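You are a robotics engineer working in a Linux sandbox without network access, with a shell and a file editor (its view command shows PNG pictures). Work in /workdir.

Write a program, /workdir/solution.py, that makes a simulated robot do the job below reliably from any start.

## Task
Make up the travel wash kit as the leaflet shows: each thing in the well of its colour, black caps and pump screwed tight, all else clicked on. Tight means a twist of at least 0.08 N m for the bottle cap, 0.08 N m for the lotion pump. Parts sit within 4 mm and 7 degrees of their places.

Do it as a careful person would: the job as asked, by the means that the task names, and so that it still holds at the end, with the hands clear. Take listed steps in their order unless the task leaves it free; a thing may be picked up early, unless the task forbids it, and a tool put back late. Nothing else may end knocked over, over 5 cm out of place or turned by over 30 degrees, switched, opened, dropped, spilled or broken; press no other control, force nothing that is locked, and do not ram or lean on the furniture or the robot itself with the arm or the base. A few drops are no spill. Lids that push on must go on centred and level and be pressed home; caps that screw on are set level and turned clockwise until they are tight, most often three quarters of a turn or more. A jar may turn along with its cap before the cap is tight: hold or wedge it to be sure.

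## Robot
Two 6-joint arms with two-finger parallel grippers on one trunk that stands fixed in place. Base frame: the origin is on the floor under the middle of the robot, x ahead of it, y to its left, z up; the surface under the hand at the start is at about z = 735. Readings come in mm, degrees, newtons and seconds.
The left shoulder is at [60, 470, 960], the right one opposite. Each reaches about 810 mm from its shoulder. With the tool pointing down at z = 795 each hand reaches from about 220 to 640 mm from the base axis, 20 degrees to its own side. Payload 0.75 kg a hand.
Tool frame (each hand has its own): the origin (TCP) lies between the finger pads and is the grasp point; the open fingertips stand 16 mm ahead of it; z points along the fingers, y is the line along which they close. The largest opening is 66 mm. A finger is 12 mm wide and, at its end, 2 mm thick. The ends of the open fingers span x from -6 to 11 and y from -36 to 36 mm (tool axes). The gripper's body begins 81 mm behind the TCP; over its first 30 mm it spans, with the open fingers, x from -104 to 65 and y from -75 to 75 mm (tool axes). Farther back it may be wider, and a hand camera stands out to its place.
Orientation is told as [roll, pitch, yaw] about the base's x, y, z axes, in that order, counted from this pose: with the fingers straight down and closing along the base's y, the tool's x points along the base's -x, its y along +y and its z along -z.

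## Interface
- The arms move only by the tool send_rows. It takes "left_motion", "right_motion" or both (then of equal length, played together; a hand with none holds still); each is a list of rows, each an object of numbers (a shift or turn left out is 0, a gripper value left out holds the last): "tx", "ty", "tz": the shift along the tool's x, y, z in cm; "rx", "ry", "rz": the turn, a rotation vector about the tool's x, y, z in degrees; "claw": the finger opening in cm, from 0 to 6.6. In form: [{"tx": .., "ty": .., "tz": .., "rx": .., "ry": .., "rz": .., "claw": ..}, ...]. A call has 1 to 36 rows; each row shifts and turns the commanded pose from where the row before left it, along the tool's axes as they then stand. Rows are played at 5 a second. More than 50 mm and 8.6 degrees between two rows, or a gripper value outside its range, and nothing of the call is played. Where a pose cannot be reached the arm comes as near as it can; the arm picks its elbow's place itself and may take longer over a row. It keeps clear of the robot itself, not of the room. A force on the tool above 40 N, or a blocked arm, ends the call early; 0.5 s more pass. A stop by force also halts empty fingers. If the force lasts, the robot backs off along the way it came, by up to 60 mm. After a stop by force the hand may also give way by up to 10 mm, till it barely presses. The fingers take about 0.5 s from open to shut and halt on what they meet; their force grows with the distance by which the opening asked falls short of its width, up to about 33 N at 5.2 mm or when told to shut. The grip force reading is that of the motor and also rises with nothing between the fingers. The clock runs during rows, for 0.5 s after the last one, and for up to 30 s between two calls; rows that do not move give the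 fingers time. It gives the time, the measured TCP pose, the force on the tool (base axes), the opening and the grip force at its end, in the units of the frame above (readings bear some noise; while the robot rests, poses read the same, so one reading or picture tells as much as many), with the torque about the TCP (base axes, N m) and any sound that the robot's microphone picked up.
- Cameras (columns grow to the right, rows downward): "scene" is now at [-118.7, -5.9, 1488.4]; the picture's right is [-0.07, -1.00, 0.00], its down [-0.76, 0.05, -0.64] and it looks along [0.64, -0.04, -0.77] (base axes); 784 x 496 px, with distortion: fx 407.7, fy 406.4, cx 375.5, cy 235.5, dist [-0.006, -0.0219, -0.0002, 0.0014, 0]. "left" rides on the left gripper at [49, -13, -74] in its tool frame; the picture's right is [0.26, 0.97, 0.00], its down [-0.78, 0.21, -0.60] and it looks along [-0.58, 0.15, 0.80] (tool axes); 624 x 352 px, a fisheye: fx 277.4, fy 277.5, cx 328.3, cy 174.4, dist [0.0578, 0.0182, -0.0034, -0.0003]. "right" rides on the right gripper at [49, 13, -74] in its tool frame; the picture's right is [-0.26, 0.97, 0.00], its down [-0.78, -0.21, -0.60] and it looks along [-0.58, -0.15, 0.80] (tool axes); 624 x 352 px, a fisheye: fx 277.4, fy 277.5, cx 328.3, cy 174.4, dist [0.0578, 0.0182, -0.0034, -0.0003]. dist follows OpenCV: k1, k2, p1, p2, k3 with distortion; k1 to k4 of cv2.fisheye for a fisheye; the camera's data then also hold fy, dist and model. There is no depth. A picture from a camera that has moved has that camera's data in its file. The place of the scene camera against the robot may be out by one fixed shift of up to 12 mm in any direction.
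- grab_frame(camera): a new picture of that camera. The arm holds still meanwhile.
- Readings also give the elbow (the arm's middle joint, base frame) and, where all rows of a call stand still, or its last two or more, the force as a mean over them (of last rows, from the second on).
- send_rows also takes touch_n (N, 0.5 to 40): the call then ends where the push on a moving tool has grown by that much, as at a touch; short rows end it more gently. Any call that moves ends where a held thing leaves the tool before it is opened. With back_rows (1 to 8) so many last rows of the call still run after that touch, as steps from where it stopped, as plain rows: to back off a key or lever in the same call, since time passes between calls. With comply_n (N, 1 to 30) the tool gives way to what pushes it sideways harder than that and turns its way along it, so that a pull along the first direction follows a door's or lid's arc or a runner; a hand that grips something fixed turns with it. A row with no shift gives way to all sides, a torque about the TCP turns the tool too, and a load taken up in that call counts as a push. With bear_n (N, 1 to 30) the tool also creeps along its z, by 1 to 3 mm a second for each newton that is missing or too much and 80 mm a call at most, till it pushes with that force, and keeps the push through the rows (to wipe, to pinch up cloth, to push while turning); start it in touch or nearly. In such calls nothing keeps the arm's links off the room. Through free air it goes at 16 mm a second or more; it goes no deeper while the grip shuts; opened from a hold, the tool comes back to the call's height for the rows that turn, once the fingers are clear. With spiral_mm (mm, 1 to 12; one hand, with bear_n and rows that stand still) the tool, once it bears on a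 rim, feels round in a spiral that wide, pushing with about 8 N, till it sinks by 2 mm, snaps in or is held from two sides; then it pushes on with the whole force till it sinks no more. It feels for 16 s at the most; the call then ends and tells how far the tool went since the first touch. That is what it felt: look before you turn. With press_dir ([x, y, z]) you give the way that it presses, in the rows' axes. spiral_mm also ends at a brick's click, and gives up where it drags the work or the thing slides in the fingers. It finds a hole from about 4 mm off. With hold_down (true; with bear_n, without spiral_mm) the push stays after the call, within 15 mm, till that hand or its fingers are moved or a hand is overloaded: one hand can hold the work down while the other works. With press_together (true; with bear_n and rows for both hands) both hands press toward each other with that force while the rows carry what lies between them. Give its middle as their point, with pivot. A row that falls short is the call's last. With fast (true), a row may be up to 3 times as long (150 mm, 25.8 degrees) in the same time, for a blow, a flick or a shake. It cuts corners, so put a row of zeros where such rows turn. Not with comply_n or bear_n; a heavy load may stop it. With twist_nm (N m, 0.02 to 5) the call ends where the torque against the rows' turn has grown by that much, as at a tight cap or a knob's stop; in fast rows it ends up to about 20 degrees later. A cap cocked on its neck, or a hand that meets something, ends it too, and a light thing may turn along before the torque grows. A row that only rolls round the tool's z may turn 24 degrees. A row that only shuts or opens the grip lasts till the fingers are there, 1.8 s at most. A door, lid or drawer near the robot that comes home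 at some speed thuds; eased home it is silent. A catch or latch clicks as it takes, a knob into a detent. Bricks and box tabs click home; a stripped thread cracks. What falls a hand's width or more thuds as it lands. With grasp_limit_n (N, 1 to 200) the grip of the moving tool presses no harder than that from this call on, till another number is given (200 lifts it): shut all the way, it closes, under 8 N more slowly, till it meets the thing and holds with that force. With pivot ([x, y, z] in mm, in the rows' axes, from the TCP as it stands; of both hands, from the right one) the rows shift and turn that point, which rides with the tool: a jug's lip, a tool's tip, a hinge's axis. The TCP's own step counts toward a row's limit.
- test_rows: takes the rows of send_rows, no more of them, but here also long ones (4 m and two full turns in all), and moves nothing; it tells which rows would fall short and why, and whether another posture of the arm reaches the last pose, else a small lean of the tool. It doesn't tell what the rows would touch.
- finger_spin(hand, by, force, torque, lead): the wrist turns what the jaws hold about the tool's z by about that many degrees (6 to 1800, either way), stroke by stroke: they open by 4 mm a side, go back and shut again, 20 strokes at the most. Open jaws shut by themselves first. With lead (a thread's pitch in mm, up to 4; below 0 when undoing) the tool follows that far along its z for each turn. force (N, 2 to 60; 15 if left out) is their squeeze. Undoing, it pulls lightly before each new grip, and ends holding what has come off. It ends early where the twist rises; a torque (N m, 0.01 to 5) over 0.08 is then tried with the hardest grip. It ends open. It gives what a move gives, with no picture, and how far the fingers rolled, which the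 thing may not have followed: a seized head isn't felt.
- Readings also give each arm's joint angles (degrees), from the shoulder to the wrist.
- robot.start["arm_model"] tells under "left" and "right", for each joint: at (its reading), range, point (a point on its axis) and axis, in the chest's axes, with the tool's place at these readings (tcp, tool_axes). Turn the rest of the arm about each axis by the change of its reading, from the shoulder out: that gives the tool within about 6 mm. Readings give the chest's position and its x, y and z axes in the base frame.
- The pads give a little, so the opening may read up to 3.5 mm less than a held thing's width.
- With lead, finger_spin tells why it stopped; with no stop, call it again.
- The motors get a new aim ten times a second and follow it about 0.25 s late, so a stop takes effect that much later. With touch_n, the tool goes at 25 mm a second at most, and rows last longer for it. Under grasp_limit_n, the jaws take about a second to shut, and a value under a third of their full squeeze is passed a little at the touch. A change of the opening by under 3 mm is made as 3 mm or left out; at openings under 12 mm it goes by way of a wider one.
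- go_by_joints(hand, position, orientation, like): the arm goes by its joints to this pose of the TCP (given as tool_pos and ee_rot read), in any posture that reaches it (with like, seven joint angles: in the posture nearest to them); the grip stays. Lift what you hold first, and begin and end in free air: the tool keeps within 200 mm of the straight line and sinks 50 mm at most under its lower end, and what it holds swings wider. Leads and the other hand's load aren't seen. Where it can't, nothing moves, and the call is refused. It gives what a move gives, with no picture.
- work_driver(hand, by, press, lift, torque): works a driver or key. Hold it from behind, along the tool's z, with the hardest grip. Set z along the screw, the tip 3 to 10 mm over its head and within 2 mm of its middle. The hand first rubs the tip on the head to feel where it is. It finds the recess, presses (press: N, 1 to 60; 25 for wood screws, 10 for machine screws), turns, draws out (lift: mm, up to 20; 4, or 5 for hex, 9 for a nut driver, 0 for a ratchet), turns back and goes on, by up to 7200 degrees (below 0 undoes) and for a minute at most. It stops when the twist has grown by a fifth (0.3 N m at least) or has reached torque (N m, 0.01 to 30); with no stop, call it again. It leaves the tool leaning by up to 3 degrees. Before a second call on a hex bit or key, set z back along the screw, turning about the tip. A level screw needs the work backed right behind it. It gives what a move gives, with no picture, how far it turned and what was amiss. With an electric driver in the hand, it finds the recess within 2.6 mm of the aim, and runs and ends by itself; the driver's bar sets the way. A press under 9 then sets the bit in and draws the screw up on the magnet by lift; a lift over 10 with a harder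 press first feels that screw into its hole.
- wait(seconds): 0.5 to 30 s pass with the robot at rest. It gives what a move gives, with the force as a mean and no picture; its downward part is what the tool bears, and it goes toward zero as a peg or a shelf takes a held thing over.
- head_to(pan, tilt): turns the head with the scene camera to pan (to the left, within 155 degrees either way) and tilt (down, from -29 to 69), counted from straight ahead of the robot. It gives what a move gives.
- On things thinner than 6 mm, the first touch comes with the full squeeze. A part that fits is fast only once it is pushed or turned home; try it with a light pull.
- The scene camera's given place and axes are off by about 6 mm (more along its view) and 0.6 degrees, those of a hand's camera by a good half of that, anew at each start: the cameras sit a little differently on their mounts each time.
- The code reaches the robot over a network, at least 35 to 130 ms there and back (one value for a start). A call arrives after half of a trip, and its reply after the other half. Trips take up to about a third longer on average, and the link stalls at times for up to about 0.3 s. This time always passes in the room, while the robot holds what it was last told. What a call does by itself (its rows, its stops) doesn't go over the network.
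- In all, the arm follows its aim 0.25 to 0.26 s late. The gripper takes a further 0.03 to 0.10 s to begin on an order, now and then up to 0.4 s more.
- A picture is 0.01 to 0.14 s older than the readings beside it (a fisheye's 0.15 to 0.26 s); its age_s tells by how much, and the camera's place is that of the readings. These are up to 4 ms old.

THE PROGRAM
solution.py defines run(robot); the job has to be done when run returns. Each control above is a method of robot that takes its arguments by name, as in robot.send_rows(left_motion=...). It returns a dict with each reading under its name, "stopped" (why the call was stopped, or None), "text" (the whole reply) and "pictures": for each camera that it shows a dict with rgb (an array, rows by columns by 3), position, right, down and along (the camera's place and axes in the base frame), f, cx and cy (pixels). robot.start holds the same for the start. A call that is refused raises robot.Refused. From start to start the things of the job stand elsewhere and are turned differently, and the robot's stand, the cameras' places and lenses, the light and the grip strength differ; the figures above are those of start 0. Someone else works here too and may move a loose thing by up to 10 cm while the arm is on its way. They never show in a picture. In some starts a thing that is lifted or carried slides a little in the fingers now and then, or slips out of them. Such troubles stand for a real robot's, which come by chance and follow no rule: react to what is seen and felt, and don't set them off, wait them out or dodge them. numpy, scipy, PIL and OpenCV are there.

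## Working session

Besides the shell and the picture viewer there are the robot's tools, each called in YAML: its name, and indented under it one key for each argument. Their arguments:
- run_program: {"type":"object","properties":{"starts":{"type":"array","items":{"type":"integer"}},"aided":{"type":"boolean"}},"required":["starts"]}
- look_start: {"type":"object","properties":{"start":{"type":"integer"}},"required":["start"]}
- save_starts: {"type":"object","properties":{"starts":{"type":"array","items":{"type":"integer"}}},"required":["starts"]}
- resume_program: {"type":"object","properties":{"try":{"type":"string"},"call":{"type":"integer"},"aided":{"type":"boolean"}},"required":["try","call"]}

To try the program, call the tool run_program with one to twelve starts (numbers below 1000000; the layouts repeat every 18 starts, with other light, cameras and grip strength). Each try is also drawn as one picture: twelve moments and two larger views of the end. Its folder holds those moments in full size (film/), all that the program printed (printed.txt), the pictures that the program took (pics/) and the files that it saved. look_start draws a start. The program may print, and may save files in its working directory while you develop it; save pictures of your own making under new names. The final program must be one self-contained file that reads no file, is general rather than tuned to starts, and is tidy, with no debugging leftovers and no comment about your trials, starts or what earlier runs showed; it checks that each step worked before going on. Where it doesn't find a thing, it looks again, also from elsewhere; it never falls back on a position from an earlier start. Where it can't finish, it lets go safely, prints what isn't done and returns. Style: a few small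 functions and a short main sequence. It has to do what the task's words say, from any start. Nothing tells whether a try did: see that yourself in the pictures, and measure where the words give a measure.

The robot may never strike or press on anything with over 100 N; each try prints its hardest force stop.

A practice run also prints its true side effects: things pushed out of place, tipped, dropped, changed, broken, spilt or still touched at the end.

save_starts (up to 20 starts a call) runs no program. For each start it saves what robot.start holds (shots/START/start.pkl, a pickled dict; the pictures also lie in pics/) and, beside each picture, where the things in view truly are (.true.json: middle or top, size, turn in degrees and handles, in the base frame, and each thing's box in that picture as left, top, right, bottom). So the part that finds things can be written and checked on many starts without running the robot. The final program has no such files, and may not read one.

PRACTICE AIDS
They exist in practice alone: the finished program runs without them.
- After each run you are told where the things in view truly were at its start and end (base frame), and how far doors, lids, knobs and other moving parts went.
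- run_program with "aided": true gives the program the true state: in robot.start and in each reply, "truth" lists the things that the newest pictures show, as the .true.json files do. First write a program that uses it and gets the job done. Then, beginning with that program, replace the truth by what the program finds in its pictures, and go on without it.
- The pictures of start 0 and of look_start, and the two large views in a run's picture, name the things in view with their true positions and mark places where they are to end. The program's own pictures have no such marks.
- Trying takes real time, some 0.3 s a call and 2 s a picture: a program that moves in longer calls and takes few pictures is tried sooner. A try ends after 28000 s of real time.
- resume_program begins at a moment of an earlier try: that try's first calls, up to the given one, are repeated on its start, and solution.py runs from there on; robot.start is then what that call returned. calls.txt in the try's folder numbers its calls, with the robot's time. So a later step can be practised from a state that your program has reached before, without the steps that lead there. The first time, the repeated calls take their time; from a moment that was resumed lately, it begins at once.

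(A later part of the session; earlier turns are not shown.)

```bash
cd /workdir && cat src/a_geometry.py src/b_view.py src/c_caddy.py
```

```text
"""Makes up the travel wash kit in the order of its leaflet.

Lengths are in mm, angles in degrees, forces in N; poses are 4 x 4 matrices in the base frame.
"""
import copy
import itertools
from dataclasses import dataclass, field

import cv2
import numpy as np
from scipy.optimize import least_squares
from scipy.spatial.transform import Rotation

TABLE_Z = 735.0
X, Y, Z = np.eye(3)


# ---------------------------------------------------------------- poses

def pose(p=(0, 0, 0), R=np.eye(3)):
    T = np.eye(4)
    T[:3, :3], T[:3, 3] = R, p
    return T


def turn(axis, angle):
    x, y, z = axis
    K = np.array([[0, -z, y], [z, 0, -x], [-y, x, 0]])
    a = np.radians(angle)
    return np.eye(3) + np.sin(a) * K + (1 - np.cos(a)) * K @ K


def from_rotvec(v):
    angle = np.linalg.norm(v)
    return turn(v / angle, angle) if angle > 1e-9 else np.eye(3)


def to_rotvec(R):
    return np.degrees(Rotation.from_matrix(R).as_rotvec())


def inverse(T):
    return pose(-T[:3, :3].T @ T[:3, 3], T[:3, :3].T)


def apply(T, points):
    return np.asarray(points, float) @ T[:3, :3].T + T[:3, 3]


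def shifted(T, by):
    return pose(T[:3, 3] + by, T[:3, :3])


def nudged(T, step):
    """T shifted by step[:3] and turned about its own origin by step[3:], both in its own axes."""
    return T @ pose(step[:3], from_rotvec(np.asarray(step[3:6], float)))


def between(A, B, share):
    R = A[:3, :3] @ from_rotvec(to_rotvec(A[:3, :3].T @ B[:3, :3]) * share)
    return pose(A[:3, 3] + share * (B[:3, 3] - A[:3, 3]), R)


def unit(v):
    return v / (np.linalg.norm(v, axis=-1, keepdims=True) + 1e-12)


def heading(v):
    return np.degrees(np.arctan2(v[1], v[0]))


def tilt(T):
    return np.degrees(np.arccos(np.clip(T[2, 2], -1, 1)))


def gap(A, B):
    return np.linalg.norm(A[:3, 3] - B[:3, 3])


# ---------------------------------------------------------------- arm kinematics

SHOULDER = {"left": np.array([60.0, 470, 960]), "right": np.array([60.0, -470, 960])}
UPPER_ARM, FOREARM, HAND, ELBOW_SET = 305.85, 300.05, 199.65, 11.24
JOINT_LOW = np.array([-170, -100, 26, -168, -100, -170])
JOINT_HIGH = np.array([170, 66, 174, 168, 120, 170])
DOWN = np.diag([-1.0, 1, -1])


def hand_axes(yaw, lean=0.0):
    """Tool axes with the fingers leaning from straight down toward the heading yaw."""
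    return turn(Z, yaw) @ turn(Y, -lean) @ DOWN


def chain(side, q):
    """The tool's pose, and a point on and the direction of each joint's axis."""
    waist = turn(Z, q[0])
    elbow = SHOULDER[side] + waist @ turn(Y, q[1] + ELBOW_SET)[:, 2] * UPPER_ARM
    forearm = waist @ turn(Y, q[1] + q[2]) @ turn(Z, q[3])
    wrist = elbow + forearm[:, 2] * FOREARM
    R = forearm @ turn(Y, q[4]) @ turn(Z, q[5])
    points = np.array([SHOULDER[side], SHOULDER[side], elbow, wrist, wrist, wrist])
    axes = np.array([Z, waist[:, 1], waist[:, 1], forearm[:, 2], forearm[:, 1], R[:, 2]])
    return pose(wrist + R[:, 2] * HAND, R), points, axes


def forward(side, q):
    return chain(side, q)[0]


def backward(side, T, near=np.zeros(6)):
    """Joint angles for a tool pose, with the forearm's roll nearest to that in near; None if out of reach."""
    wrist = T[:3, 3] - T[:3, 2] * HAND - SHOULDER[side]
    d = np.linalg.norm(wrist)
    if not 60 < d < UPPER_ARM + FOREARM:
        return None
    slope = np.arccos(wrist[2] / d)
    upper = np.degrees(slope - np.arccos((UPPER_ARM ** 2 + d * d - FOREARM ** 2) / (2 * UPPER_ARM * d))) - ELBOW_SET
    fore = np.degrees(slope + np.arccos((FOREARM ** 2 + d * d - UPPER_ARM ** 2) / (2 * FOREARM * d)))
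    M = (turn(Z, heading(wrist)) @ turn(Y, fore)).T @ T[:3, :3]
    bend = np.degrees(np.arccos(np.clip(M[2, 2], -1, 1)))
    options = [np.array([heading(wrist), upper, fore - upper, heading(s * M[:2, 2]), s * bend,
                         heading([-s * M[2, 0], s * M[2, 1]])]) for s in (1, -1)]
    return min(options, key=lambda q: abs(q[3] - near[3]))


def joint_torques(side, q, force, at):
    """Torques (N m) that make the arm push with this force at this point."""
    _, points, axes = chain(side, q)
    return np.cross(axes, at - points) @ force / 1000


def weight_torques(side, q):
    """Torques (N m) of a kilogram in the middle of each link."""
    T, points, _ = chain(side, q)
    middles = (points[1:4] + [points[2], points[3], T[:3, 3]]) / 2
    return sum(joint_torques(side, q, -9.81 * Z, m) * (np.arange(6) < n) for m, n in zip(middles, (2, 3, 6)))


# ---------------------------------------------------------------- pictures

def picture_pose(picture):
    axes = np.column_stack([picture["right"], picture["down"], picture["along"]])
    return pose(picture["position"], Rotation.from_matrix(axes).as_matrix())


class View:
    """A picture with its lens and the pose T of its camera."""

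    def __init__(self, picture):
        self.rgb = cv2.GaussianBlur(np.asarray(picture["rgb"], np.float32), (0, 0), 0.6)
        self.size = np.array(self.rgb.shape[1::-1])
        self.T = picture_pose(picture)
        self.focal = np.array([picture["f"], picture["fy"]])
        self.centre = np.array([picture["cx"], picture["cy"]])
        self.dist = np.array(picture["dist"], float)
        self.fisheye = picture["model"] == "fisheye"
        self.clear = np.ones(self.rgb.shape[:2], np.float32)

    @property
    def eye(self):
        return self.T[:3, 3]

    def pixels(self, points):
        return self.project((points - self.eye) @ self.T[:3, :3])

    def project(self, local):
        k = self.dist
        if self.fisheye:
            r = np.hypot(local[..., 0], local[..., 1]) + 1e-9
            a = np.arctan2(r, local[..., 2])
            s = np.minimum(a * a, 2.5)
            xy = local[..., :2] * (a * (1 + s * (k[0] + s * (k[1] + s * (k[2] + s * k[3])))) / r)[..., None]
        else:
            depth = np.maximum(local[..., 2], 1.0)
            x, y = local[..., 0] / depth, local[..., 1] / depth
            s = np.minimum(x * x + y * y, 2.0)
            grow = 1 + s * (k[0] + s * (k[1] + s * k[4]))
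            xy = np.stack([x * grow + 2 * k[2] * x * y + k[3] * (s + 2 * x * x),
                           y * grow + 2 * k[3] * x * y + k[2] * (s + 2 * y * y)], -1)
        return xy * self.focal + self.centre

    def sees(self, points):
        return sample(self.clear, self.pixels(points)) > 0.99

    def paint(self, image, points, value):
        """Fills the convex hull of the points in an image."""
        uv = np.clip(self.pixels(points), -2000, 2000).astype(np.int32)
        cv2.fillConvexPoly(image, cv2.convexHull(uv), value)


def sample(image, uv):
    """Interpolated values at pixel positions of any shape; 0 outside the image."""
    flat = uv.reshape(-1, 2).astype(np.float32)
    padded = np.vstack([flat, np.zeros((512 - len(flat) % 512, 2), np.float32)]).reshape(-1, 512, 2)
    values = cv2.remap(image, padded, None, cv2.INTER_LINEAR).reshape(-1, *image.shape[2:])
    return values[:len(flat)].reshape(uv.shape[:-1] + image.shape[2:])


# ---------------------------------------------------------------- fitting a model's edges to a picture

def find_edges(view, edges, reach, likeness=None):
    """Looks across each edge (point, direction, outward normal) for the step in the picture.

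    Returns where it lies, the normal in the picture, whether the place is in sight and whether a step
    was found. With likeness, a map of the model's colour, only steps with that colour inside count.
    """
    points, along, outward = edges[:, 0], edges[:, 1], edges[:, 2]
    uv = view.pixels(points)
    tangent = unit(view.pixels(points + 0.2 * along) - uv)
    normal = tangent[:, ::-1] * [1, -1]
    normal *= np.where(np.sum(normal * (view.pixels(points + 0.2 * outward) - uv), 1) < 0, -1, 1)[:, None]
    offsets = np.arange(-reach - 2, reach + 2.01, 0.5)
    across = uv[:, None] + offsets[:, None] * normal[:, None]
    profile = sum(sample(view.rgb, across + k * tangent[:, None]) for k in (-1, 0, 1)) / 3
    step = np.linalg.norm(profile[:, 4:] - profile[:, :-4], axis=2)
    across, offsets = across[:, 2:-2], offsets[2:-2]
    peak = np.zeros(step.shape, bool)
    peak[:, 1:-1] = (step[:, 1:-1] >= step[:, 2:]) & (step[:, 1:-1] >= step[:, :-2]) & (step[:, 1:-1] > 5)
    score = peak * np.sqrt(step) * np.exp(-0.5 * (offsets / reach) ** 2) * (sample(view.clear, across) > 0.99)
    if likeness is not None:
        inside, outside = (sample(likeness, across + k * normal[:, None]) for k in (-2, 2))
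        score *= (inside > 0.15) * (inside + np.maximum(inside - outside, 0))
    best = np.clip(score.argmax(1), 1, len(offsets) - 2)
    a, b, c = (step[np.arange(len(best)), best + k] for k in (-1, 0, 1))
    offset = offsets[best] + np.clip(0.25 * (a - c) / np.minimum(a - 2 * b + c, -1e-6), -0.5, 0.5)
    in_sight = sample(view.clear, uv) > 0.99
    return uv + offset[:, None] * normal, normal, in_sight, in_sight & (score.max(1) > 0)


def unblocked(view, points, blockers):
    """Which of the points no other thing hides."""
    rays = points[:, None] + unit(view.eye - points)[:, None] * np.arange(1, 100, 4)[:, None]
    free = np.ones(len(points), bool)
    for thing in blockers:
        if len(points) and thing.distance(rays[::9, ::3]).min() < 25:
            free &= thing.distance(rays).min(1) > 1.5
    return free


def robust_fit(errors, spread, scale, start):
    """The parameters that bring errors(parameters) to zero, in spite of outliers, with a prior spread."""
    free = np.flatnonzero(spread)
    x = np.array(start, float)
    for k in range(8):
        r = errors(x)
        if k % 4 == 0:
            J = np.column_stack([(errors(x + 0.01 * np.eye(len(x))[i]) - r) / 0.01 for i in free])
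        weight = 1 / (1 + (r / scale) ** 2) / max(scale, 0.7) ** 2
        prior = np.asarray(spread, float)[free] ** -2
        x[free] -= np.linalg.solve(J.T @ (J * weight[:, None]) + np.diag(prior), J.T @ (r * weight) + prior * x[free])
    return x


def fit(views, outline, prior, spread, reaches=(6, 4, 3, 2), colour=None, blockers=(), start=None):
    """The pose at which outline(eye) lies on the pictures' edges, and the share and number of points found.

    spread tells how far the pose may be from prior along and about its own axes; 0 holds it. Edges may
    seem to lie a little farther out than they do, and earlier pictures a little off the last one.
    """
    step = np.eye(4) if start is None else inverse(prior) @ start
    x = np.r_[step[:3, 3], to_rotvec(step[:3, :3]), np.zeros(1 + 2 * len(views))]
    spread = np.r_[spread, 0.5, [0.4] * (2 * len(views) - 2), 0, 0]
    x, share, count = x * (spread > 0), 0.0, 0
    for reach in reaches:
        T, matches, in_sight = nudged(prior, x), [], 0
        for k, view in enumerate(views):
            edges = outline(apply(inverse(T), view.eye))
            edges = edges[unblocked(view, apply(T, edges[:, 0]), blockers)]
            if len(edges):
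                likeness = view.likeness(colour) if colour else None
                uv, normal, seen, found = find_edges(view, placed(T, edges), reach, likeness)
                matches.append((view, edges[found, 0], uv[found], normal[found], 7 + 2 * k))
                in_sight += seen.sum()
        if sum(len(m[1]) for m in matches) < 8:
            return prior, 0.0, 0

        def errors(x):
            T = nudged(prior, x)
            return np.concatenate([np.sum((view.pixels(apply(T, points)) + x[k:k + 2] - uv) * normal, 1) + x[6]
                                   for view, points, uv, normal, k in matches])

        x = robust_fit(errors, spread, reach / 5, x)
        count = np.sum(np.abs(errors(x)) < 1.0)
        share = count / in_sight
    fit.grow = x[6]  #DBG
    return nudged(prior, x), share, count


def placed(T, edges):
    moved = edges @ T[:3, :3].T
    moved[:, 0] += T[:3, 3]
    return moved


def line_edges(a, b, outward, step=4.0):
    n = max(2, round(np.linalg.norm(b - a) / step) + 1)
    return np.array([[a + s * (b - a), unit(b - a), outward] for s in np.linspace(0, 1, n)])


def rectangle_edges(centre, half, corner, axes=(X, Y)):
    sides = [(s * half[i] * axes[i] + centre, (half[1 - i] - corner) * axes[1 - i], s * axes[i])
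             for i in (0, 1) for s in (1, -1)]
    return np.vstack([line_edges(middle - run, middle + run, out) for middle, run, out in sides])


def circle_edges(centre, radius, n=24):
    out = np.array([turn(Z, 360 * k / n)[:, 0] for k in range(n)])
    return np.stack([centre + radius * out, np.cross(Z, out), out], 1)


# ---------------------------------------------------------------- the caddy
# Its frame lies in the middle of its top: x to the right, y away from the robot.

CADDY_HALF, CADDY_HEIGHT = np.array([115.0, 65.0]), 32.0
WELLS = {  # colour: x, y, half width, y of its colour bar, the bar's colour against the caddy's grey
    "green": (-66, 34, 17.55, 6.25, (0.45, 0.9, 0.45)), "orange": (0, 34, 17.55, 6.25, (1.4, 0.8, 0.4)),
    "purple": (66, 34, 17.55, 6.25, (0.8, 0.5, 1.0)), "yellow": (-80, -29, 19.5, -56.7, (1.4, 1.15, 0.45)),
    "blue": (-24, -29, 19.5, -56.7, (0.35, 0.5, 1.0)), "teal": (32, -29, 10.4, -56.7, (0.3, 0.9, 0.85)),
    "pink": (82, -29, 10.4, -56.7, (1.4, 0.7, 0.85))}


def caddy_edges():
    edges = [rectangle_edges(0 * X, CADDY_HALF, 3)]
    for x, y, half, bar_y, _ in WELLS.values():
        middle = np.array([x, y, 0.0])
        edges.append(rectangle_edges(middle, (half, half), 5) if y > 0 else circle_edges(middle, half))
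        edges.append(rectangle_edges(np.array([x, bar_y, 0.0]), (11.9, 3.4), 2.5))
    return np.vstack(edges)


CADDY_EDGES = caddy_edges()


def plane_grid(half, step):
    x, y = np.meshgrid(np.arange(-half[0], half[0] + 0.1, step), np.arange(-half[1], half[1] + 0.1, step))
    return np.stack([x, y, 0 * x], -1)


def caddy_picture(grid):
    x, y = grid[..., 0], grid[..., 1]
    picture = np.ones(grid.shape, np.float32)
    for wx, wy, half, bar_y, colour in WELLS.values():
        picture[(np.maximum(abs(x - wx), abs(y - wy)) if wy > 0 else np.hypot(x - wx, y - wy)) < half] = 0.45
        picture[(abs(x - wx) < 12) & (abs(y - bar_y) < 3.5)] = colour
    return picture


def details(picture):
    """What is left of a picture without its brightness, its colour cast and its broad shadows."""
    log = np.log(picture + 0.15 * np.median(picture) + 1e-3).astype(np.float32)
    fine = cv2.GaussianBlur(log, (0, 0), 1.0) - cv2.GaussianBlur(log, (0, 0), 5.0)
    return np.clip(2 * fine - fine.mean(2, keepdims=True), -0.4, 0.4)


def search_caddy(view, around, margin, yaws, scales):
    """The caddy's rough pose, from matching its top against the picture seen from above."""
    model = details(caddy_picture(plane_grid(CADDY_HALF, 2.0)))
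    grid = plane_grid(CADDY_HALF + margin, 2.0)
    best = (-1.0, around)
    for yaw, scale in itertools.product(yaws, scales):
        T = pose(view.eye + (around[:3, 3] - view.eye) * scale, around[:3, :3] @ turn(Z, yaw))
        uv = view.pixels(apply(T, grid))
        seen = cv2.erode(sample(view.clear, uv), np.ones((5, 5)))[..., None]
        match = cv2.matchTemplate(details(sample(view.rgb, uv)) * seen, model, cv2.TM_CCORR)
        _, score, _, (column, row) = cv2.minMaxLoc(match)
        if score > best[0]:
            best = (score, T @ pose(np.r_[2.0 * np.array([column, row]) - margin, 0]))
    return best[1]


def fit_caddy(view, guess, spread=(8, 8, 8, 5, 5, 5), reaches=(6, 4, 3, 2), blockers=()):
    return fit([view], lambda eye: CADDY_EDGES, guess, spread, reaches, blockers=blockers)
```

```bash
cd /workdir && cat src/d_hand.py src/e_solid.py src/f_things.py src/g_arm.py
```

```text
# ---------------------------------------------------------------- the fingers
# Given for the finger on the tool's +y side, with y counted from its gripping face.

FINGERTIP = np.array([4.0, 0, 12])  # the point of the tool's frame at which things are held
FINGER_PIECES = [
    [(-1, 0, 17.3), (8.9, 0, 17.3), (8.9, 1.6, 17.3), (-1, 1.6, 17.3), (-19.2, 5, -35), (14.5, 5, -35),
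     (19.8, 24, -35), (-12, 24, -35)],
    [(-19.2, 5, -35), (-25, 7, -54), (-22, 8, -60), (-12, 30, -60), (15, 5, -33), (20, 25, -34), (20, 8, -80),
     (20, 34, -80), (-5, 8, -80)],
    [(x, y, z) for x, z in ((14, -33), (21, -37), (25, -44), (25.5, -51), (22.5, -58), (14, -60)) for y in (5.5, 32)]]


def finger_points(points, width, side):
    return (np.array(points, float) + [0, width / 2, 0]) * [1, side, 1]


def finger_edges(width):
    lines = [((-2.0, 0.19, 14), (-19.13, 4.95, -35), -X), ((9.5, 2.86, 14), (16.56, 17.59, -20.3), X),
             ((1.5, 0, 17.15), (6.5, 0, 17.25), Z)]
    return np.vstack([line_edges(*finger_points([a, b], width, side), out, 2.5)
                      for a, b, out in lines for side in (1, -1)])


def hide_fingers(view, tool, width):
    """Marks what the fingers and the rim of the fisheye hide."""
    hidden = np.zeros(view.rgb.shape[:2], np.uint8)
    for piece, side in itertools.product(FINGER_PIECES, (1, -1)):
        corners = apply(tool, finger_points(piece, width, side))
        view.paint(hidden, np.linspace(corners[:, None], corners[None], 5).reshape(-1, 3), 1)
    rows, columns = np.indices(hidden.shape)
    hidden[np.hypot(columns - view.centre[0], rows - view.centre[1]) > 1.09 * view.focal[0]] = 1
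    hidden[[0, -1]] = hidden[:, [0, -1]] = 1
    view.clear = 1 - cv2.dilate(hidden, np.ones((5, 5))).astype(np.float32)


# ---------------------------------------------------------------- shapes

class Solid:
    """A stack of rings (z, half width[, corner radius[, half depth, shift along y]]) with a bore (radius, floor z)."""

    def __init__(self, *rings, bore=None):
        self.rings = np.array([(*r, *(r[1], r[1], 0)[len(r) - 2:]) for r in rings], float)
        self.bore = bore
        self.low, self.high = self.rings[[0, -1], 0]
        self.radius = self.rings[:, 1].max()
        inner = [(self.high, *[bore[0]] * 3, 0), (bore[1], *[bore[0]] * 3, 0)] if bore else []
        rings = np.array([(self.low, 0, 0, 0, 0), *self.rings, *inner, (bore[1] if bore else self.high, 0, 0, 0, 0)])
        z, half, corner, depth, shift = rings.T[..., None]
        a = np.radians(np.arange(3.75, 360, 7.5))
        x = (half - corner) * np.sign(np.cos(a)) + corner * np.cos(a)
        y = (depth - corner) * np.sign(np.sin(a)) + corner * np.sin(a) + shift
        self.corners = V = np.stack([x, y, z + 0 * x], -1)
        W = np.roll(V, -1, 1)
        N = unit(np.cross(W[1:] - V[:-1], V[1:] - W[:-1]))
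        around = np.stack([V[1:-1], W[1:-1], N[:-1], N[1:]], 2)
        upward = np.stack([V[1:], V[:-1], np.roll(N, 1, 1), N], 2)
        self.edges = np.vstack([around.reshape(-1, 4, 3), upward.reshape(-1, 4, 3)])

    def distance(self, points):
        """Roughly how far points lie outside; below 0 inside."""
        z = points[..., 2]
        levels = self.rings[:, 0] + 1e-4 * np.arange(len(self.rings))
        half, corner, depth, shift = (np.interp(z, levels, column) for column in self.rings.T[1:])
        dx, dy = abs(points[..., 0]) - half + corner, abs(points[..., 1] - shift) - depth + corner
        side = np.hypot(np.maximum(dx, 0), np.maximum(dy, 0)) + np.minimum(np.maximum(dx, dy), 0) - corner
        end = np.maximum(self.low - z, z - self.high)
        return np.where((side > 0) & (end > 0), np.hypot(side, end), np.maximum(side, end))

    def outline(self, eye):
        """The contours and sharp rims in sight from eye, as points, directions and outward normals."""
        a, b, n, m = self.edges.swapaxes(0, 1)
        facing = np.sum(n * (eye - a), 1) > 0, np.sum(m * (eye - a), 1) > 0
        convex = np.sum(np.cross(m, n) * (b - a), 1) > 0
        rim = facing[0] & facing[1] & (np.sum(n * m, 1) < 0.2) & convex
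        a, b, n, m = self.edges[(facing[0] != facing[1]) | rim].swapaxes(0, 1)
        counts = np.ceil(np.linalg.norm(b - a, axis=1) / 2.5).astype(int)
        index = np.repeat(np.arange(len(a)), counts)
        share = (np.arange(len(index)) - (np.cumsum(counts) - counts)[index] + 0.5) / counts[index]
        edges = np.stack([a[index] + share[:, None] * (b - a)[index], unit(b - a)[index], unit(n + m)[index]], 1)
        rays = edges[:, :1] + unit(eye - edges[:, :1]) * np.geomspace(0.8, 70, 22)[:, None]
        return edges[(self.distance(rays) > -0.25).all(1)]

    def hull(self):
        return self.corners[1:len(self.rings) + 1, ::4].reshape(-1, 3)


def cylinder(radius, height):
    return Solid((0, radius), (height, radius))


def box(half_x, half_y, low, high):
    return Solid((low, half_x, 0.5, half_y), (high, half_x, 0.5, half_y))


def bottle(neck):
    return Solid((0, 14.5, 2), (0.7, 16.2, 3.4), (2.5, 16.9, 4.2), (62, 16.9, 4.2), (64.8, 15.8, 3.2), (66, 13, 1),
                 (66, neck), (77.3, neck), (78, neck - 0.7), bore=(7.1, 60))


def jar(radius, shoulder, neck, height, bore):
    return Solid((0, radius - 1), (1, radius), (shoulder - 0.7, radius), (shoulder, radius - 0.7), (shoulder, neck),
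                 (height - 0.7, neck), (height, neck - 0.7), bore=(bore, 5))
# ---------------------------------------------------------------- the things of the kit
# A thing's frame lies at the bottom of its axis as it stands in the finished kit.

@dataclass(eq=False)
class Thing:
    name: str
    shape: Solid
    colour: str = ""
    width: float = 0.0      # between the fingers
    grip_from: float = 0.0  # the lowest height on it that the fingertips may have
    base: "Thing" = None    # what it goes on; None for a well
    level: float = 0.0      # its height on that when it is home
    fixing: str = "well"    # well, click or screw
    meets: float = 0.0      # how far above its seat the close fit begins
    rests: float = 0.0      # how far above its seat it comes to rest before it is pressed or turned
    square: bool = False
    T: np.ndarray = None
    done: bool = False

    @property
    def middle(self):
        return apply(self.T, Z * (self.shape.low + self.shape.high) / 2)

    @property
    def lies(self):
        return tilt(self.T) > 45

    def rests_on(self, other):
        return self.base is not None and (self.base is other or self.base.rests_on(other))

    def distance(self, points):
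        return self.shape.distance(apply(inverse(self.T), points))


NOZZLE = Solid((0, 6.2), (7.6, 7.1), (7.6, 9.5), (11.9, 9.5), (11.9, 3.6), (17, 2))
PUMP = Solid((-43, 1), (-42, 2), (0, 2), (0, 15.5), (16.3, 15.5), (16.3, 12.2), (20.6, 12.2), (20.6, 7), (37, 7))
POT = jar(19, 23, 16.3, 31, 13.4)
HEAD = Solid((-14, 2.6), (-13, 3.4), (0, 3.4), (0, 6.5), (7, 6.5), (15, 3.4), (15, 2.6), (34, 2.6),
             (34, 4.4, 1, 5.2, -2.2), (56, 4.4, 1, 5.2, -2.2))
STAND, HEAD_IN_STAND = box(55, 23, 0, 53), pose([29, 0, 53])


def kit():
    """The things in the order of the leaflet's steps."""
    def in_well(name, shape, colour, width, grip_from, depth, square=False):
        return Thing(name, shape, colour, width, grip_from, level=-depth, meets=depth, square=square)

    shampoo = in_well("shampoo bottle", bottle(10.4), "green", 34, 44, 26, True)
    conditioner = in_well("conditioner bottle", bottle(10.4), "orange", 34, 44, 26, True)
    lotion = in_well("lotion bottle", bottle(12.2), "purple", 34, 44, 26, True)
    pots = [in_well("day cream pot", POT, "yellow", 33, 24, 16), in_well("night cream pot", POT, "blue", 33, 24, 16)]
    handle = in_well("toothbrush handle", jar(10, 63, 8.2, 71, 4), "teal", 20, 45, 26)
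    balm = in_well("lip balm", cylinder(10, 62), "pink", 20, 45, 26)
    pump = Thing("lotion pump", PUMP, "white", 31, 3, lotion, 66, "screw", 12, 7)
    return [shampoo, conditioner, lotion,
            *(Thing("bottle nozzle", NOZZLE, "white", 19, 8, b, 70.2, "click", 7.8, 7.5) for b in (shampoo, conditioner)), pump,
            *(Thing("bottle cap", cylinder(14, 25), "black", 28, 10, b, 66, "screw", 16.5, 7) for b in (shampoo, conditioner)),
            Thing("pump cover", cylinder(15.5, 24), "lilac", 31, 10, pump, 16.3, "click", 4.3, 4.3), *pots, handle, balm,
            *(Thing("pot lid", cylinder(19.5, 11), "white", 39, 3, pot, 23, "click", 8, 8) for pot in pots),
            Thing("toothbrush head", HEAD, "white", 13, 1.5, handle, 71, "click", 14, 14),
            Thing("brush cover", Solid((0, 11), (64, 11)), "mint", 22, 30, handle, 63, "click", 8, 8)]
# ---------------------------------------------------------------- one arm
# The motors' readings are off by a few degrees and the joints trail their aims by their friction.
# An Arm learns the first and allows for the second, so that its users deal in true poses only.

ERROR_SPREAD = np.array([2, 1, 1, 4, 3, 4, 0.1, 0.1, 0.3, 3, 3, 3, 0.4, 0.4, 0.4])  # joints, sag, camera mount
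FRICTION = np.array([0.15, 0.41, 0.38, 0.15, 0.13, 0.15])  # degrees by which a joint trails
GIVE = np.array([0.3, 0.57, 0.3, 0.5, 0.5, 1.0])  # degrees for each N m
HOME = np.array([0, -8, 108, 0, 80, 0.0])


def rows_between(A, B):
    step = inverse(A) @ B
    n = int(max(gap(A, B) / 48, np.linalg.norm(to_rotvec(step[:3, :3])) / 8.3)) + 1
    poses = [between(A, B, k / n) for k in range(n + 1)]
    steps = [inverse(a) @ b for a, b in zip(poses, poses[1:])]
    return [dict(zip(("tx", "ty", "tz", "rx", "ry", "rz"), map(float, np.r_[s[:3, 3] / 10, to_rotvec(s[:3, :3])])))
            for s in steps]


class Arm:
    def __init__(self, robot, side):
        self.robot, self.side = robot, side
        self.errors = np.zeros(len(ERROR_SPREAD))
        self.way = np.ones(6)  # the direction in which each joint moved last
        self.signs = np.array([-1, 1, 1, -1, 1, -1]) if side == "left" else np.ones(6)
        self.drift, self.push = np.zeros(3), np.zeros(3)
        self.take(robot.start)
        self.aim = self.read_pose
        self.nominal_mount = inverse(self.read_pose) @ picture_pose(robot.start["pictures"][side])

    def take(self, reply):
        position, rpy, angles = (reply[f"{self.side}_{key}"] for key in ("tool_pos", "ee_rot", "joint angles"))
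        self.read_pose = pose(position, Rotation.from_euler("xyz", rpy, degrees=True).as_matrix() @ DOWN)
        angles = np.delete(angles, 2) * self.signs
        exact = backward(self.side, self.read_pose, angles)
        self.read = exact if exact is not None and abs(exact - angles).max() < 1 else angles
        self.width, self.reply = reply[f"{self.side}_grip_width"], reply

    def offsets(self, read, errors):
        sag = (weight_torques(self.side, read) - [0, 8, 4, 0, 0, 0])[[1, 2, 4]] * errors[6:9]
        return errors[:6] + [0, sag[0], sag[1], 0, sag[2], 0]

    def mount(self, errors):
        return pose(errors[9:12]) @ nudged(self.nominal_mount, np.r_[0, 0, 0, errors[12:]])

    def camera(self, read, errors):
        return forward(self.side, read + self.offsets(read, errors)) @ self.mount(errors)

    @property
    def q(self):
        return self.read + self.offsets(self.read, self.errors)

    @property
    def tool(self):
        return forward(self.side, self.q)

    def look(self):
        view = View(self.robot.grab_frame(camera=self.side)["pictures"][self.side])
        view.T, view.tool, view.read = self.camera(self.read, self.errors), self.tool, self.read
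        hide_fingers(view, view.tool, self.width)
        return view

    def lag(self, q):
        """How far each joint comes to rest from its aim."""
        weight = weight_torques(self.side, q)
        return [0, 0.13, 0.055, 0, 0, 0] * weight + [0, 0, 0, 0, 0.28, 0] - self.way * (FRICTION + [0, 0.06 * weight[1], 0, 0, 0, 0])

    def aim_for(self, q):
        """The pose to command so that the joints come to rest at q and the fingertips push with self.push."""
        torques = joint_torques(self.side, q, self.push, apply(forward(self.side, q), FINGERTIP))
        aim = forward(self.side, q - self.offsets(q - self.errors[:6], self.errors) - self.lag(q) + GIVE * torques)
        return shifted(aim, -self.drift)

    def rows_to(self, q):
        rows = rows_between(self.aim, self.aim_for(q))
        self.aim = self.aim_for(q)
        return rows

    def anchor(self):
        """Commands the aim outright; rows only ever change it, and stops and seeking lose track of it."""
        like = backward(self.side, self.aim, self.read)
        rpy = Rotation.from_matrix(self.aim[:3, :3] @ DOWN).as_euler("xyz", degrees=True)
        try:
            self.take(self.robot.go_by_joints(hand=self.side, position=self.aim[:3, 3].tolist(), orientation=rpy.tolist(),
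                                              like=np.insert(like * self.signs, 2, 0).tolist()))
        except self.robot.Refused as refusal:
            print(refusal)

    def send(self, rows, **options):
        """Plays the rows; returns why they were stopped, or None."""
        for k in range(0, len(rows), 36):
            self.take(self.robot.send_rows(**{f"{self.side}_motion": rows[k:k + 36]}, **options))
            if self.reply["stopped"]:
                self.aim = self.read_pose
                return self.reply["stopped"]
        return None

    def follow(self, path, width=None, rest=1, **options):
        """Goes through the joint angles of path, one for each row, taking up a joint's slack where it turns back."""
        rows, last = [], self.q
        for q in path:
            way = np.where(abs(q - last) > 0.02, np.sign(q - last), self.way)
            turns_back, self.way = (way != self.way)[1:3].any(), way
            rows += (self.rows_to(last) if turns_back else []) + self.rows_to(q)
            last = q
        if width is not None:
            rows[0]["claw"] = float(np.clip(width, 0, 66)) / 10
        return self.send(rows + [{}] * rest, **options)

    def line(self, target, step):
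        """Joint angles along the straight line to a tool pose, in steps that grow and shrink smoothly."""
        start, path = self.tool, [self.q]
        angle = np.linalg.norm(to_rotvec(start[:3, :3].T @ target[:3, :3]))
        for share in eased(max(gap(start, target) / step, angle / 5)):
            path.append(backward(self.side, between(start, target, share), path[-1]))
            if path[-1] is None:
                raise Trouble("out of reach")
        return path[1:]

    def move(self, target, step=12.0, **options):
        return self.follow(self.line(target, step), **options)

    def advance(self, target, along, step=4.0, rest=1):
        """Goes on to target with each joint's slack kept where a motion in the direction along puts it."""
        q = backward(self.side, target, self.q)
        if not within_reach(q):
            raise Trouble("out of reach")
        rate = q - backward(self.side, shifted(target, -unit(along)), q)
        self.way = np.where(abs(rate) > 0.002, np.sign(rate), self.way)
        aim = self.aim_for(q)
        aims = [self.aim] + [between(self.aim, aim, share) for share in eased(gap(self.aim, aim) / step)]
        self.aim = aim
        return self.send(sum(map(rows_between, aims, aims[1:]), []) + [{}] * rest)

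    def glide(self, target, along, step=5.0):
        """Advances through free air, and learns from what it misses the target by."""
        if self.advance(target, along, step):
            raise Trouble("the hand met something")
        self.drift = np.clip(self.drift + 0.7 * (self.tool - target)[:3, 3], -6, 6)
        print("      glide miss", self.tool[:3, 3] - target[:3, 3], "drift", self.drift, self.way)  #DBG

    def slant(self, tool):
        """Upward and a little sideways, so that the waist too has its slack taken up on the way down."""
        return Z + 0.12 * unit(np.cross(Z, tool[:3, 3] - SHOULDER[self.side]))


class Trouble(Exception):
    """A step did not work."""


def eased(steps):
    n = int(1.3 * steps) + 1
    s = np.arange(1, n + 1) / n
    return 0.4 * s + 0.3 * (1 - np.cos(np.pi * s))
```

```bash
cd /workdir && cat src/h_room.py src/i_calib.py src/j_plan.py src/k_bench.py
```

```text
# ---------------------------------------------------------------- room for the hand

def lattice(xs, ys, zs, step):
    lines = [np.linspace(a, b, int(abs(b - a) / step) + 2) for a, b in (xs, ys, zs)]
    return np.array([p for p in itertools.product(*lines) if any(v in (ends[0], ends[-1]) for v, ends in zip(p, lines))])


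FINGER_SKIN = np.vstack([lattice(np.array([-2, 10]) + s * np.array([-17, 10]), (5 * s, 2 + 22 * s), (17 - 52 * s,) * 2, 11)
                         for s in np.linspace(0, 1, 7)] + [lattice((-25, 25), (5, 34), (-44, -75), 17)])
BODY_SKIN = np.vstack([lattice((-30, 30), (-78, 78), (-77, -111), 16), lattice((30, 69), (-34, 34), (-64, -111), 16),
                       lattice((-108, -35), (-34, 34), (-77, -150), 20), lattice((-44, 44), (-50, 50), (-125, -235), 28)])
FINGER_SKIN = np.unique(FINGER_SKIN, axis=0)
PARKED = {"left": np.array([-12, -30, 125, 0, 85, 0.0]), "right": np.array([12, -30, 125, 0, 85, 0.0])}
FURNITURE = [Thing("table", box(2000, 2000, 0, TABLE_Z), T=pose()), Thing("trunk", box(165, 900, 700, 840), T=pose())]


def hand_skin(width):
    return np.vstack([finger_points(FINGER_SKIN, width, 1), finger_points(FINGER_SKIN, width, -1), BODY_SKIN])


def clearance(points, obstacles):
    low, high = points.min(0), points.max(0)
    centre, reach = (low + high) / 2, np.linalg.norm(high - low) / 2
    return min((thing.distance(points).min() for thing in obstacles if thing.distance(centre) < reach + 20), default=99.0)


def within_reach(q):
    return q is not None and (q > JOINT_LOW).all() and (q < JOINT_HIGH).all()


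def joint_path(side, corners):
    """Joint angles for each row along straight lines between the corners."""
    fine = np.vstack([np.linspace(a, b, 12, endpoint=False) for a, b in zip(corners, corners[1:])] + [corners[-1]])
    poses = [forward(side, q) for q in fine]
    rows = [max(gap(A, B) / 38, np.linalg.norm(to_rotvec(A[:3, :3].T @ B[:3, :3])) / 6.2, abs(a - b).max() / 7) + 1e-6
            for A, B, a, b in zip(poses, poses[1:], fine, fine[1:])]
    along = np.r_[0, np.cumsum(rows)]
    return np.column_stack([np.interp(eased(along[-1]) * along[-1], along, column) for column in fine.T])


def travel(arm, goal, obstacles, load=np.zeros((0, 3)), width=None):
    """Goes to the joint angles goal, drawing up and back as far as needed; load is what it holds, in the tool's frame."""
    skin = np.vstack([hand_skin(max(arm.width, width or 0)), load])

    def room(q):
        return clearance(apply(forward(arm.side, q), skin), obstacles)

    def drawn_back(q, share):
        return q + share * (HOME - q) * [0, 1, 1, 1, 1, 0]

    needed, options = min(25.0, room(arm.q) - 1, room(goal) - 1), []
    for share in (0, 0.15, 0.3, 0.5, 0.75, 1):
        path = joint_path(arm.side, [arm.q, drawn_back(arm.q, share), drawn_back(goal, share), goal])
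        bulge = np.minimum(np.arange(len(path)), np.arange(len(path))[::-1])
        options.append((min(room(q) - min(needed + 4 * k, 25) for q, k in zip(path, bulge)), path))
        if options[-1][0] > 0:
            break
    spare, path = max(options, key=lambda option: option[0])
    print("   travel", arm.side, "share", share, "spare", round(spare, 1), "needed", round(needed, 1), "rows", len(path))  #DBG
    arm.drift = np.zeros(3)
    if spare < -15 or arm.follow(path, width, rest=0):
        raise Trouble("no free way for the hand")
    arm.anchor()


def park(arm, obstacles):
    travel(arm, PARKED[arm.side], obstacles, width=66)
# ---------------------------------------------------------------- learning the arms' errors

def caddy_viewpoints(arm, caddy, obstacles, n=6):
    """Postures, as unlike each other as can be, from which the hand's camera sees the caddy."""
    found = []
    for yaw, lean, roll, distance in itertools.product((-30, -15, 0, 15, 30), (0, 15, 30), (-55, -25, 0, 25, 55), (220, 270)):
        R = hand_axes(heading(caddy[:3, 3] - SHOULDER[arm.side]) + yaw, lean) @ turn(Z, roll)
        sight = R @ unit(arm.nominal_mount[:3, 2] + 0.15 * Z)
        T = pose(caddy[:3, 3] - distance * sight - R @ arm.nominal_mount[:3, 3], R)
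        q = backward(arm.side, T)
        if within_reach(q) and q[4] > 20 and T[2, 3] > TABLE_Z + 150 and clearance(apply(T, hand_skin(66)), obstacles) > 45:
            found.append(q)
    weights = np.array([2, 2, 1.5, 1, 1, 0.5])
    chosen = [min(found, key=lambda q: abs(q[3]) + abs(q[5]))]
    while len(chosen) < n:
        chosen.append(max(found, key=lambda q: min(np.linalg.norm((q - c) * weights) for c in chosen)))
    return chosen[:1] + sorted(chosen[1:], key=lambda q: q[5])


def fingertip_sighting(arm, view):
    """Where the middle between the fingertips lies in the camera's frame."""
    view.clear = np.ones_like(view.clear)
    T, share, _ = fit([view], lambda eye: finger_edges(arm.width), view.tool, (4, 4, 4, 0.4, 0.4, 0.4), (14, 10, 6, 4, 3, 2))
    print("   fingers", arm.width, apply(inverse(view.T) @ T, FINGERTIP), round(share, 2))  #DBG
    return [apply(inverse(view.T) @ T, FINGERTIP)] if share > 0.7 else []


def solve_errors(arms, sightings, fingertips, caddy):
    """Sets the arms' errors so that all sightings agree, and returns the caddy's pose."""
    n = len(ERROR_SPREAD)

    def misfits(x):
        T, out = nudged(caddy, np.r_[x[-3:-1], 0, 0, 0, x[-1]]), [x[:-3], x[-3:] / 30]
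        for k, arm in enumerate(arms):
            errors = x[k * n:k * n + n] * ERROR_SPREAD
            for read, seen in sightings[arm]:
                miss = inverse(T) @ arm.camera(read, errors) @ seen
                out += [miss[:3, 3] / 0.5, to_rotvec(miss[:3, :3]) / 0.15]
            out += [(apply(arm.mount(errors), tip) - FINGERTIP) / 0.3 for tip in fingertips[arm]]
        return np.concatenate(out)

    x = least_squares(misfits, np.zeros(n * len(arms) + 3), loss="soft_l1", f_scale=3).x
    for k, arm in enumerate(arms):
        arm.errors = x[k * n:k * n + n] * ERROR_SPREAD
        print("   errors", arm.side, arm.errors, len(sightings[arm]))  #DBG
    print("   misfit", misfits(x)[2 * n + 3:].std(), abs(misfits(x)[2 * n + 3:]).max())  #DBG
    return nudged(caddy, np.r_[x[-3:-1], 0, 0, 0, x[-1]])


def calibrate(arms, caddy, obstacles):
    """Looks at the caddy from several sides with each hand; returns its true pose."""
    sightings, fingertips = {arm: [] for arm in arms}, {arm: [] for arm in arms}
    for arm in arms:
        for q, width in zip(caddy_viewpoints(arm, caddy, obstacles), (66, 40, 66, 52, 66, 66)):
            travel(arm, q, obstacles, width=width)
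            arm.send([{}])
            view = arm.look()
            fingertips[arm] += fingertip_sighting(arm, copy.copy(view))
            T, share, _ = fit_caddy(view, search_caddy(view, caddy, 50, (-6, -3, 0, 3, 6), (0.92, 0.96, 1, 1.04, 1.08)))
            print("   caddy", round(share, 2))  #DBG
            if share > 0.8:
                sightings[arm].append((view.read, inverse(view.T) @ T))
        park(arm, obstacles)
        if len(sightings[arm]) < 3:
            raise Trouble(f"the {arm.side} hand's camera does not find the caddy")
    return solve_errors(arms, sightings, fingertips, caddy)
# ---------------------------------------------------------------- choosing grips

LEANS = (0, 10, 20, 28, 36, 44, 52)
LYING_LEANS = (40, 50, 60, 70, 80, -40, -50, -60)


@dataclass(eq=False)
class Grip:
    arm: Arm
    lean: float  # of the fingers against the thing's axis; below 0 with the camera on top
    face: float = 0.0  # which way round the thing's axis the fingers point

    def hand(self, thing):
        """The tool's pose in the thing's frame."""
        R = hand_axes(self.face, self.lean)
        height = thing.grip_from + 4.9 * abs(R[2, 0]) + 5.3 * abs(R[2, 2])
        return pose(height * Z - R @ FINGERTIP, R)


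def opening(thing):
    return thing.width + 15


def backed(tool, by):
    return tool @ pose(-by * Z)


def spun(T, angle):
    return T @ pose(R=turn(Z, angle))


def posture_cost(side, tools):
    """How awkward the arm's postures are at these tool poses; inf if it can't work there."""
    cost, q = 0.0, np.zeros(6)
    for tool in tools:
        q = backward(side, tool, q)
        if not within_reach(q) or abs(q[4]) < 11:
            return np.inf
        cost = max(cost, (max(0, 58 - q[2]) / 14) ** 2 + (max(0, 26 - abs(q[4])) / 8) ** 2 + (q[3] / 90) ** 2 + (q[5] / 140) ** 2)
    return cost


def room_cost(tools, width, obstacles):
    skin = hand_skin(width)
    room = min(clearance(apply(tool, skin) + 6 * Z, obstacles) for tool in tools)
    return 12 * np.exp(-room / 5) if room > 2 else np.inf


def best_turn(thing, grip, T, rise, obstacles):
    """The cost of the grip at the thing's pose T and above it, and the best of the poses that are alike to T."""
    options = []
    for angle in range(0, 360, 180 if thing.square else 12):
        tool = spun(T, angle) @ grip.hand(thing)
        tools = [tool, shifted(tool, rise * Z), backed(tool, 30), backed(tool, 60)]
        options.append((posture_cost(grip.arm.side, tools), angle, tools))
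    best = (np.inf, T)
    for cost, angle, tools in sorted(options, key=lambda option: option[:2]):
        if cost < best[0] - 0.3:
            best = min(best, (cost + room_cost(tools, opening(thing), obstacles), spun(T, angle)), key=lambda b: b[0])
    return best


def grip_costs(thing, grips, T, rise, obstacles):
    found = {grip: best_turn(thing, grip, T, rise, obstacles) for grip in grips}
    return {grip: option for grip, option in found.items() if option[0] < np.inf}


def cheapest(takes, puts):
    """The grip that suits both ends best: cost, grip, the thing's pose to take it by, its pose when put."""
    options = [(takes[g][0] + puts[g][0] + (g.lean / 32) ** 2, g, takes[g][1], puts[g][1]) for g in takes if g in puts]
    return min(options, key=lambda option: option[0], default=(np.inf, None, None, None))


def free_spots(obstacles, n=7):
    """Places on the table, some way apart, with the most room round them."""
    grid = plane_grid((170, 330), 10).reshape(-1, 3) + [430, 0, TABLE_Z + 12]
    room = np.min([thing.distance(grid + 0 * Z) for thing in obstacles if thing.name != "table"], axis=0)
    room, spots = np.minimum(room, 70) - 0.03 * np.linalg.norm(grid[:, :2] - [370, 0], axis=1), []
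    while len(spots) < n and room.max() > 20:
        spots.append(grid[room.argmax()] - 12 * Z)
        room[np.linalg.norm(grid - spots[-1], axis=1) < 80] = 0
    return spots


def plan_carry(bench, thing):
    """The next carry toward the thing's seat: the arm, its hand's pose on the thing, where the thing goes, whether that is the seat."""
    obstacles = bench.obstacles(thing)
    grips = [Grip(arm, lean, face) for arm in bench.arms for lean in {*LEANS, *(LYING_LEANS if thing.lies else ())}
             for face in ((0, 90) if thing.square else (0,))]
    takes = grip_costs(thing, grips, thing.T, 50, obstacles)
    puts = grip_costs(thing, grips, bench.seat(thing), bench.entry(thing) + 30, obstacles)
    best = (*cheapest(takes, puts), True)
    if best[0] > 7 and thing.shape.low == 0:
        for spot, yaw in itertools.product(free_spots(obstacles), range(0, 180 if thing.square else 1, 20)):
            rests = grip_costs(thing, {*takes, *puts}, pose(spot, turn(Z, yaw)), 50, obstacles)
            first, second = cheapest(takes, rests), cheapest(rests, puts)
            best = min(best, (first[0] + second[0] + 2, *first[1:], False), key=lambda option: option[0])
    if best[0] == np.inf:
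        raise Trouble("no grip reaches both it and its place")
    print("  plan", thing.name, round(best[0], 1), best[1].arm.side, best[1].lean, best[1].face, round(heading(best[2][:3, 0])), round(heading(best[3][:3, 0])), best[3][:3, 3], best[4])  #DBG
    _, grip, start, end, final = best
    spin = inverse(thing.T) @ start
    return grip.arm, spin @ grip.hand(thing), end @ inverse(spin), final


def plan_strokes(bench, thing):
    """The grip that can turn the thing farthest in one stroke, and the spins at which a stroke begins and ends."""
    obstacles, best = bench.obstacles(thing), (0, None, 0, 0)
    for grip in (Grip(arm, lean) for arm in bench.arms for lean in LEANS):
        costs, last = [], None
        for spin in range(-180, 300, 6):
            tool = spun(pose(thing.T[:3, 3]), spin) @ grip.hand(thing)
            cost = posture_cost(grip.arm.side, [tool, backed(tool, 45)])
            cost += room_cost([tool, backed(tool, 45)], opening(thing), obstacles) if cost < 5 else 0
            q = backward(grip.arm.side, tool)
            smooth = last is not None and cost < 5 and abs(q - last).max() < 20
            costs, last = costs[-24:] + [cost] if smooth else [], q
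            span = 6 * (len(costs) - 1)
            if costs and (score := span / (8 + np.mean(costs) + (grip.lean / 32) ** 2)) > best[0]:
                best = (score, grip, spin, spin - span)
    if best[2] - best[3] < 24:
        raise Trouble("no hand has room to turn it")
    print("  strokes", best[1].arm.side, best[1].lean, best[2:])  #DBG
    return best[1:]
# ---------------------------------------------------------------- what is where

class Bench:
    def __init__(self, robot):
        self.robot = robot
        self.arms = [Arm(robot, side) for side in ("left", "right")]
        self.caddy = Thing("caddy", box(*CADDY_HALF, -CADDY_HEIGHT, 0))
        self.things, self.fixtures = kit(), []

    def obstacles(self, *but):
        return [t for t in [*FURNITURE, self.caddy, *self.fixtures, *self.things] if t.T is not None and t not in but]

    def blockers(self, *but):
        return self.obstacles(*FURNITURE, *self.fixtures, *but)

    def clear_way(self, arm):
        """Parks the other arm."""
        for other in self.arms:
            if other is not arm and abs(other.q - PARKED[other.side]).max() > 10:
                travel(other, PARKED[other.side], self.obstacles(), width=66)

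    def seat(self, thing):
        if thing.base:
            return thing.base.T @ pose(thing.level * Z)
        return self.caddy.T @ pose([*WELLS[thing.colour][:2], thing.level])

    def entry(self, thing):
        """How far above its seat the thing meets what is there."""
        seat = self.seat(thing)[:3, 3]
        tops = [apply(t.T, t.shape.high * Z) for t in self.things if t.done]
        return max([self.caddy.T[2, 3]] + [top[2] for top in tops if np.linalg.norm(top[:2] - seat[:2]) < 15]) - seat[2] - thing.shape.low

    def see_caddy(self, view):
        """Brings the caddy, and all that is in it, to where the picture shows it."""
        prior = pose([*self.caddy.T[:2, 3], TABLE_Z + CADDY_HEIGHT], turn(Z, heading(self.caddy.T[:3, 0])))
        T, share, count = fit_caddy(view, prior, (3, 3, 0.3, 0.1, 0.1, 1), (10, 6, 4, 3, 2), self.blockers(self.caddy))
        step = T @ inverse(self.caddy.T)
        print("      caddy", T[:3, 3] - self.caddy.T[:3, 3], to_rotvec(step[:3, :3]), round(share, 2), count)  #DBG
        if share < 0.7 or count < 30:
            return False
        for thing in [self.caddy] + [t for t in self.things if t.done]:
            thing.T = step @ thing.T
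        return True

    def see(self, thing, views, prior, spread, reaches=(6, 4, 3, 2), frame=None):
        """Brings the thing to where the pictures show it; spread is along and about the axes of frame."""
        frame = prior if frame is None else frame
        inner = inverse(frame) @ prior

        def outline(eye):
            return placed(inner, thing.shape.outline(apply(inverse(inner), eye)))

        T, share, count = fit(views, outline, frame, spread, reaches, None, self.blockers(thing), thing.T @ inverse(inner))
        print("      see", thing.name, apply(T, inner[:3, 3]) - prior[:3, 3], to_rotvec(T[:3, :3] @ frame[:3, :3].T), round(share, 2), count, "grow", round(fit.grow, 2))  #DBG
        draw(views[-1], thing, T @ inner)  #DBG
        if share > 0.55 and count > 15:
            thing.T = T @ inner
        return share > 0.55 and count > 15

    def see_stack(self, thing, view):
        """Brings a thing that is in the caddy, and those under and on it, to where the picture shows them."""
        if thing.base:
            self.see_stack(thing.base, view)
        before, seat = thing.T, self.seat(thing)
        prior = spun(seat, heading((inverse(seat) @ thing.T)[:3, 0]))
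        spread = (0.3, 0.3, 0.2, 1, 1, 5 * (thing.shape is HEAD)) if thing.base else (1, 1, 0.2, 0.7, 0.7, thing.square)
        seen = self.see(thing, [view], prior, spread, (8, 6, 4, 3, 2))
        for other in self.things:
            if other.done and other.rests_on(thing):
                other.T = thing.T @ inverse(before) @ other.T
        return seen
```

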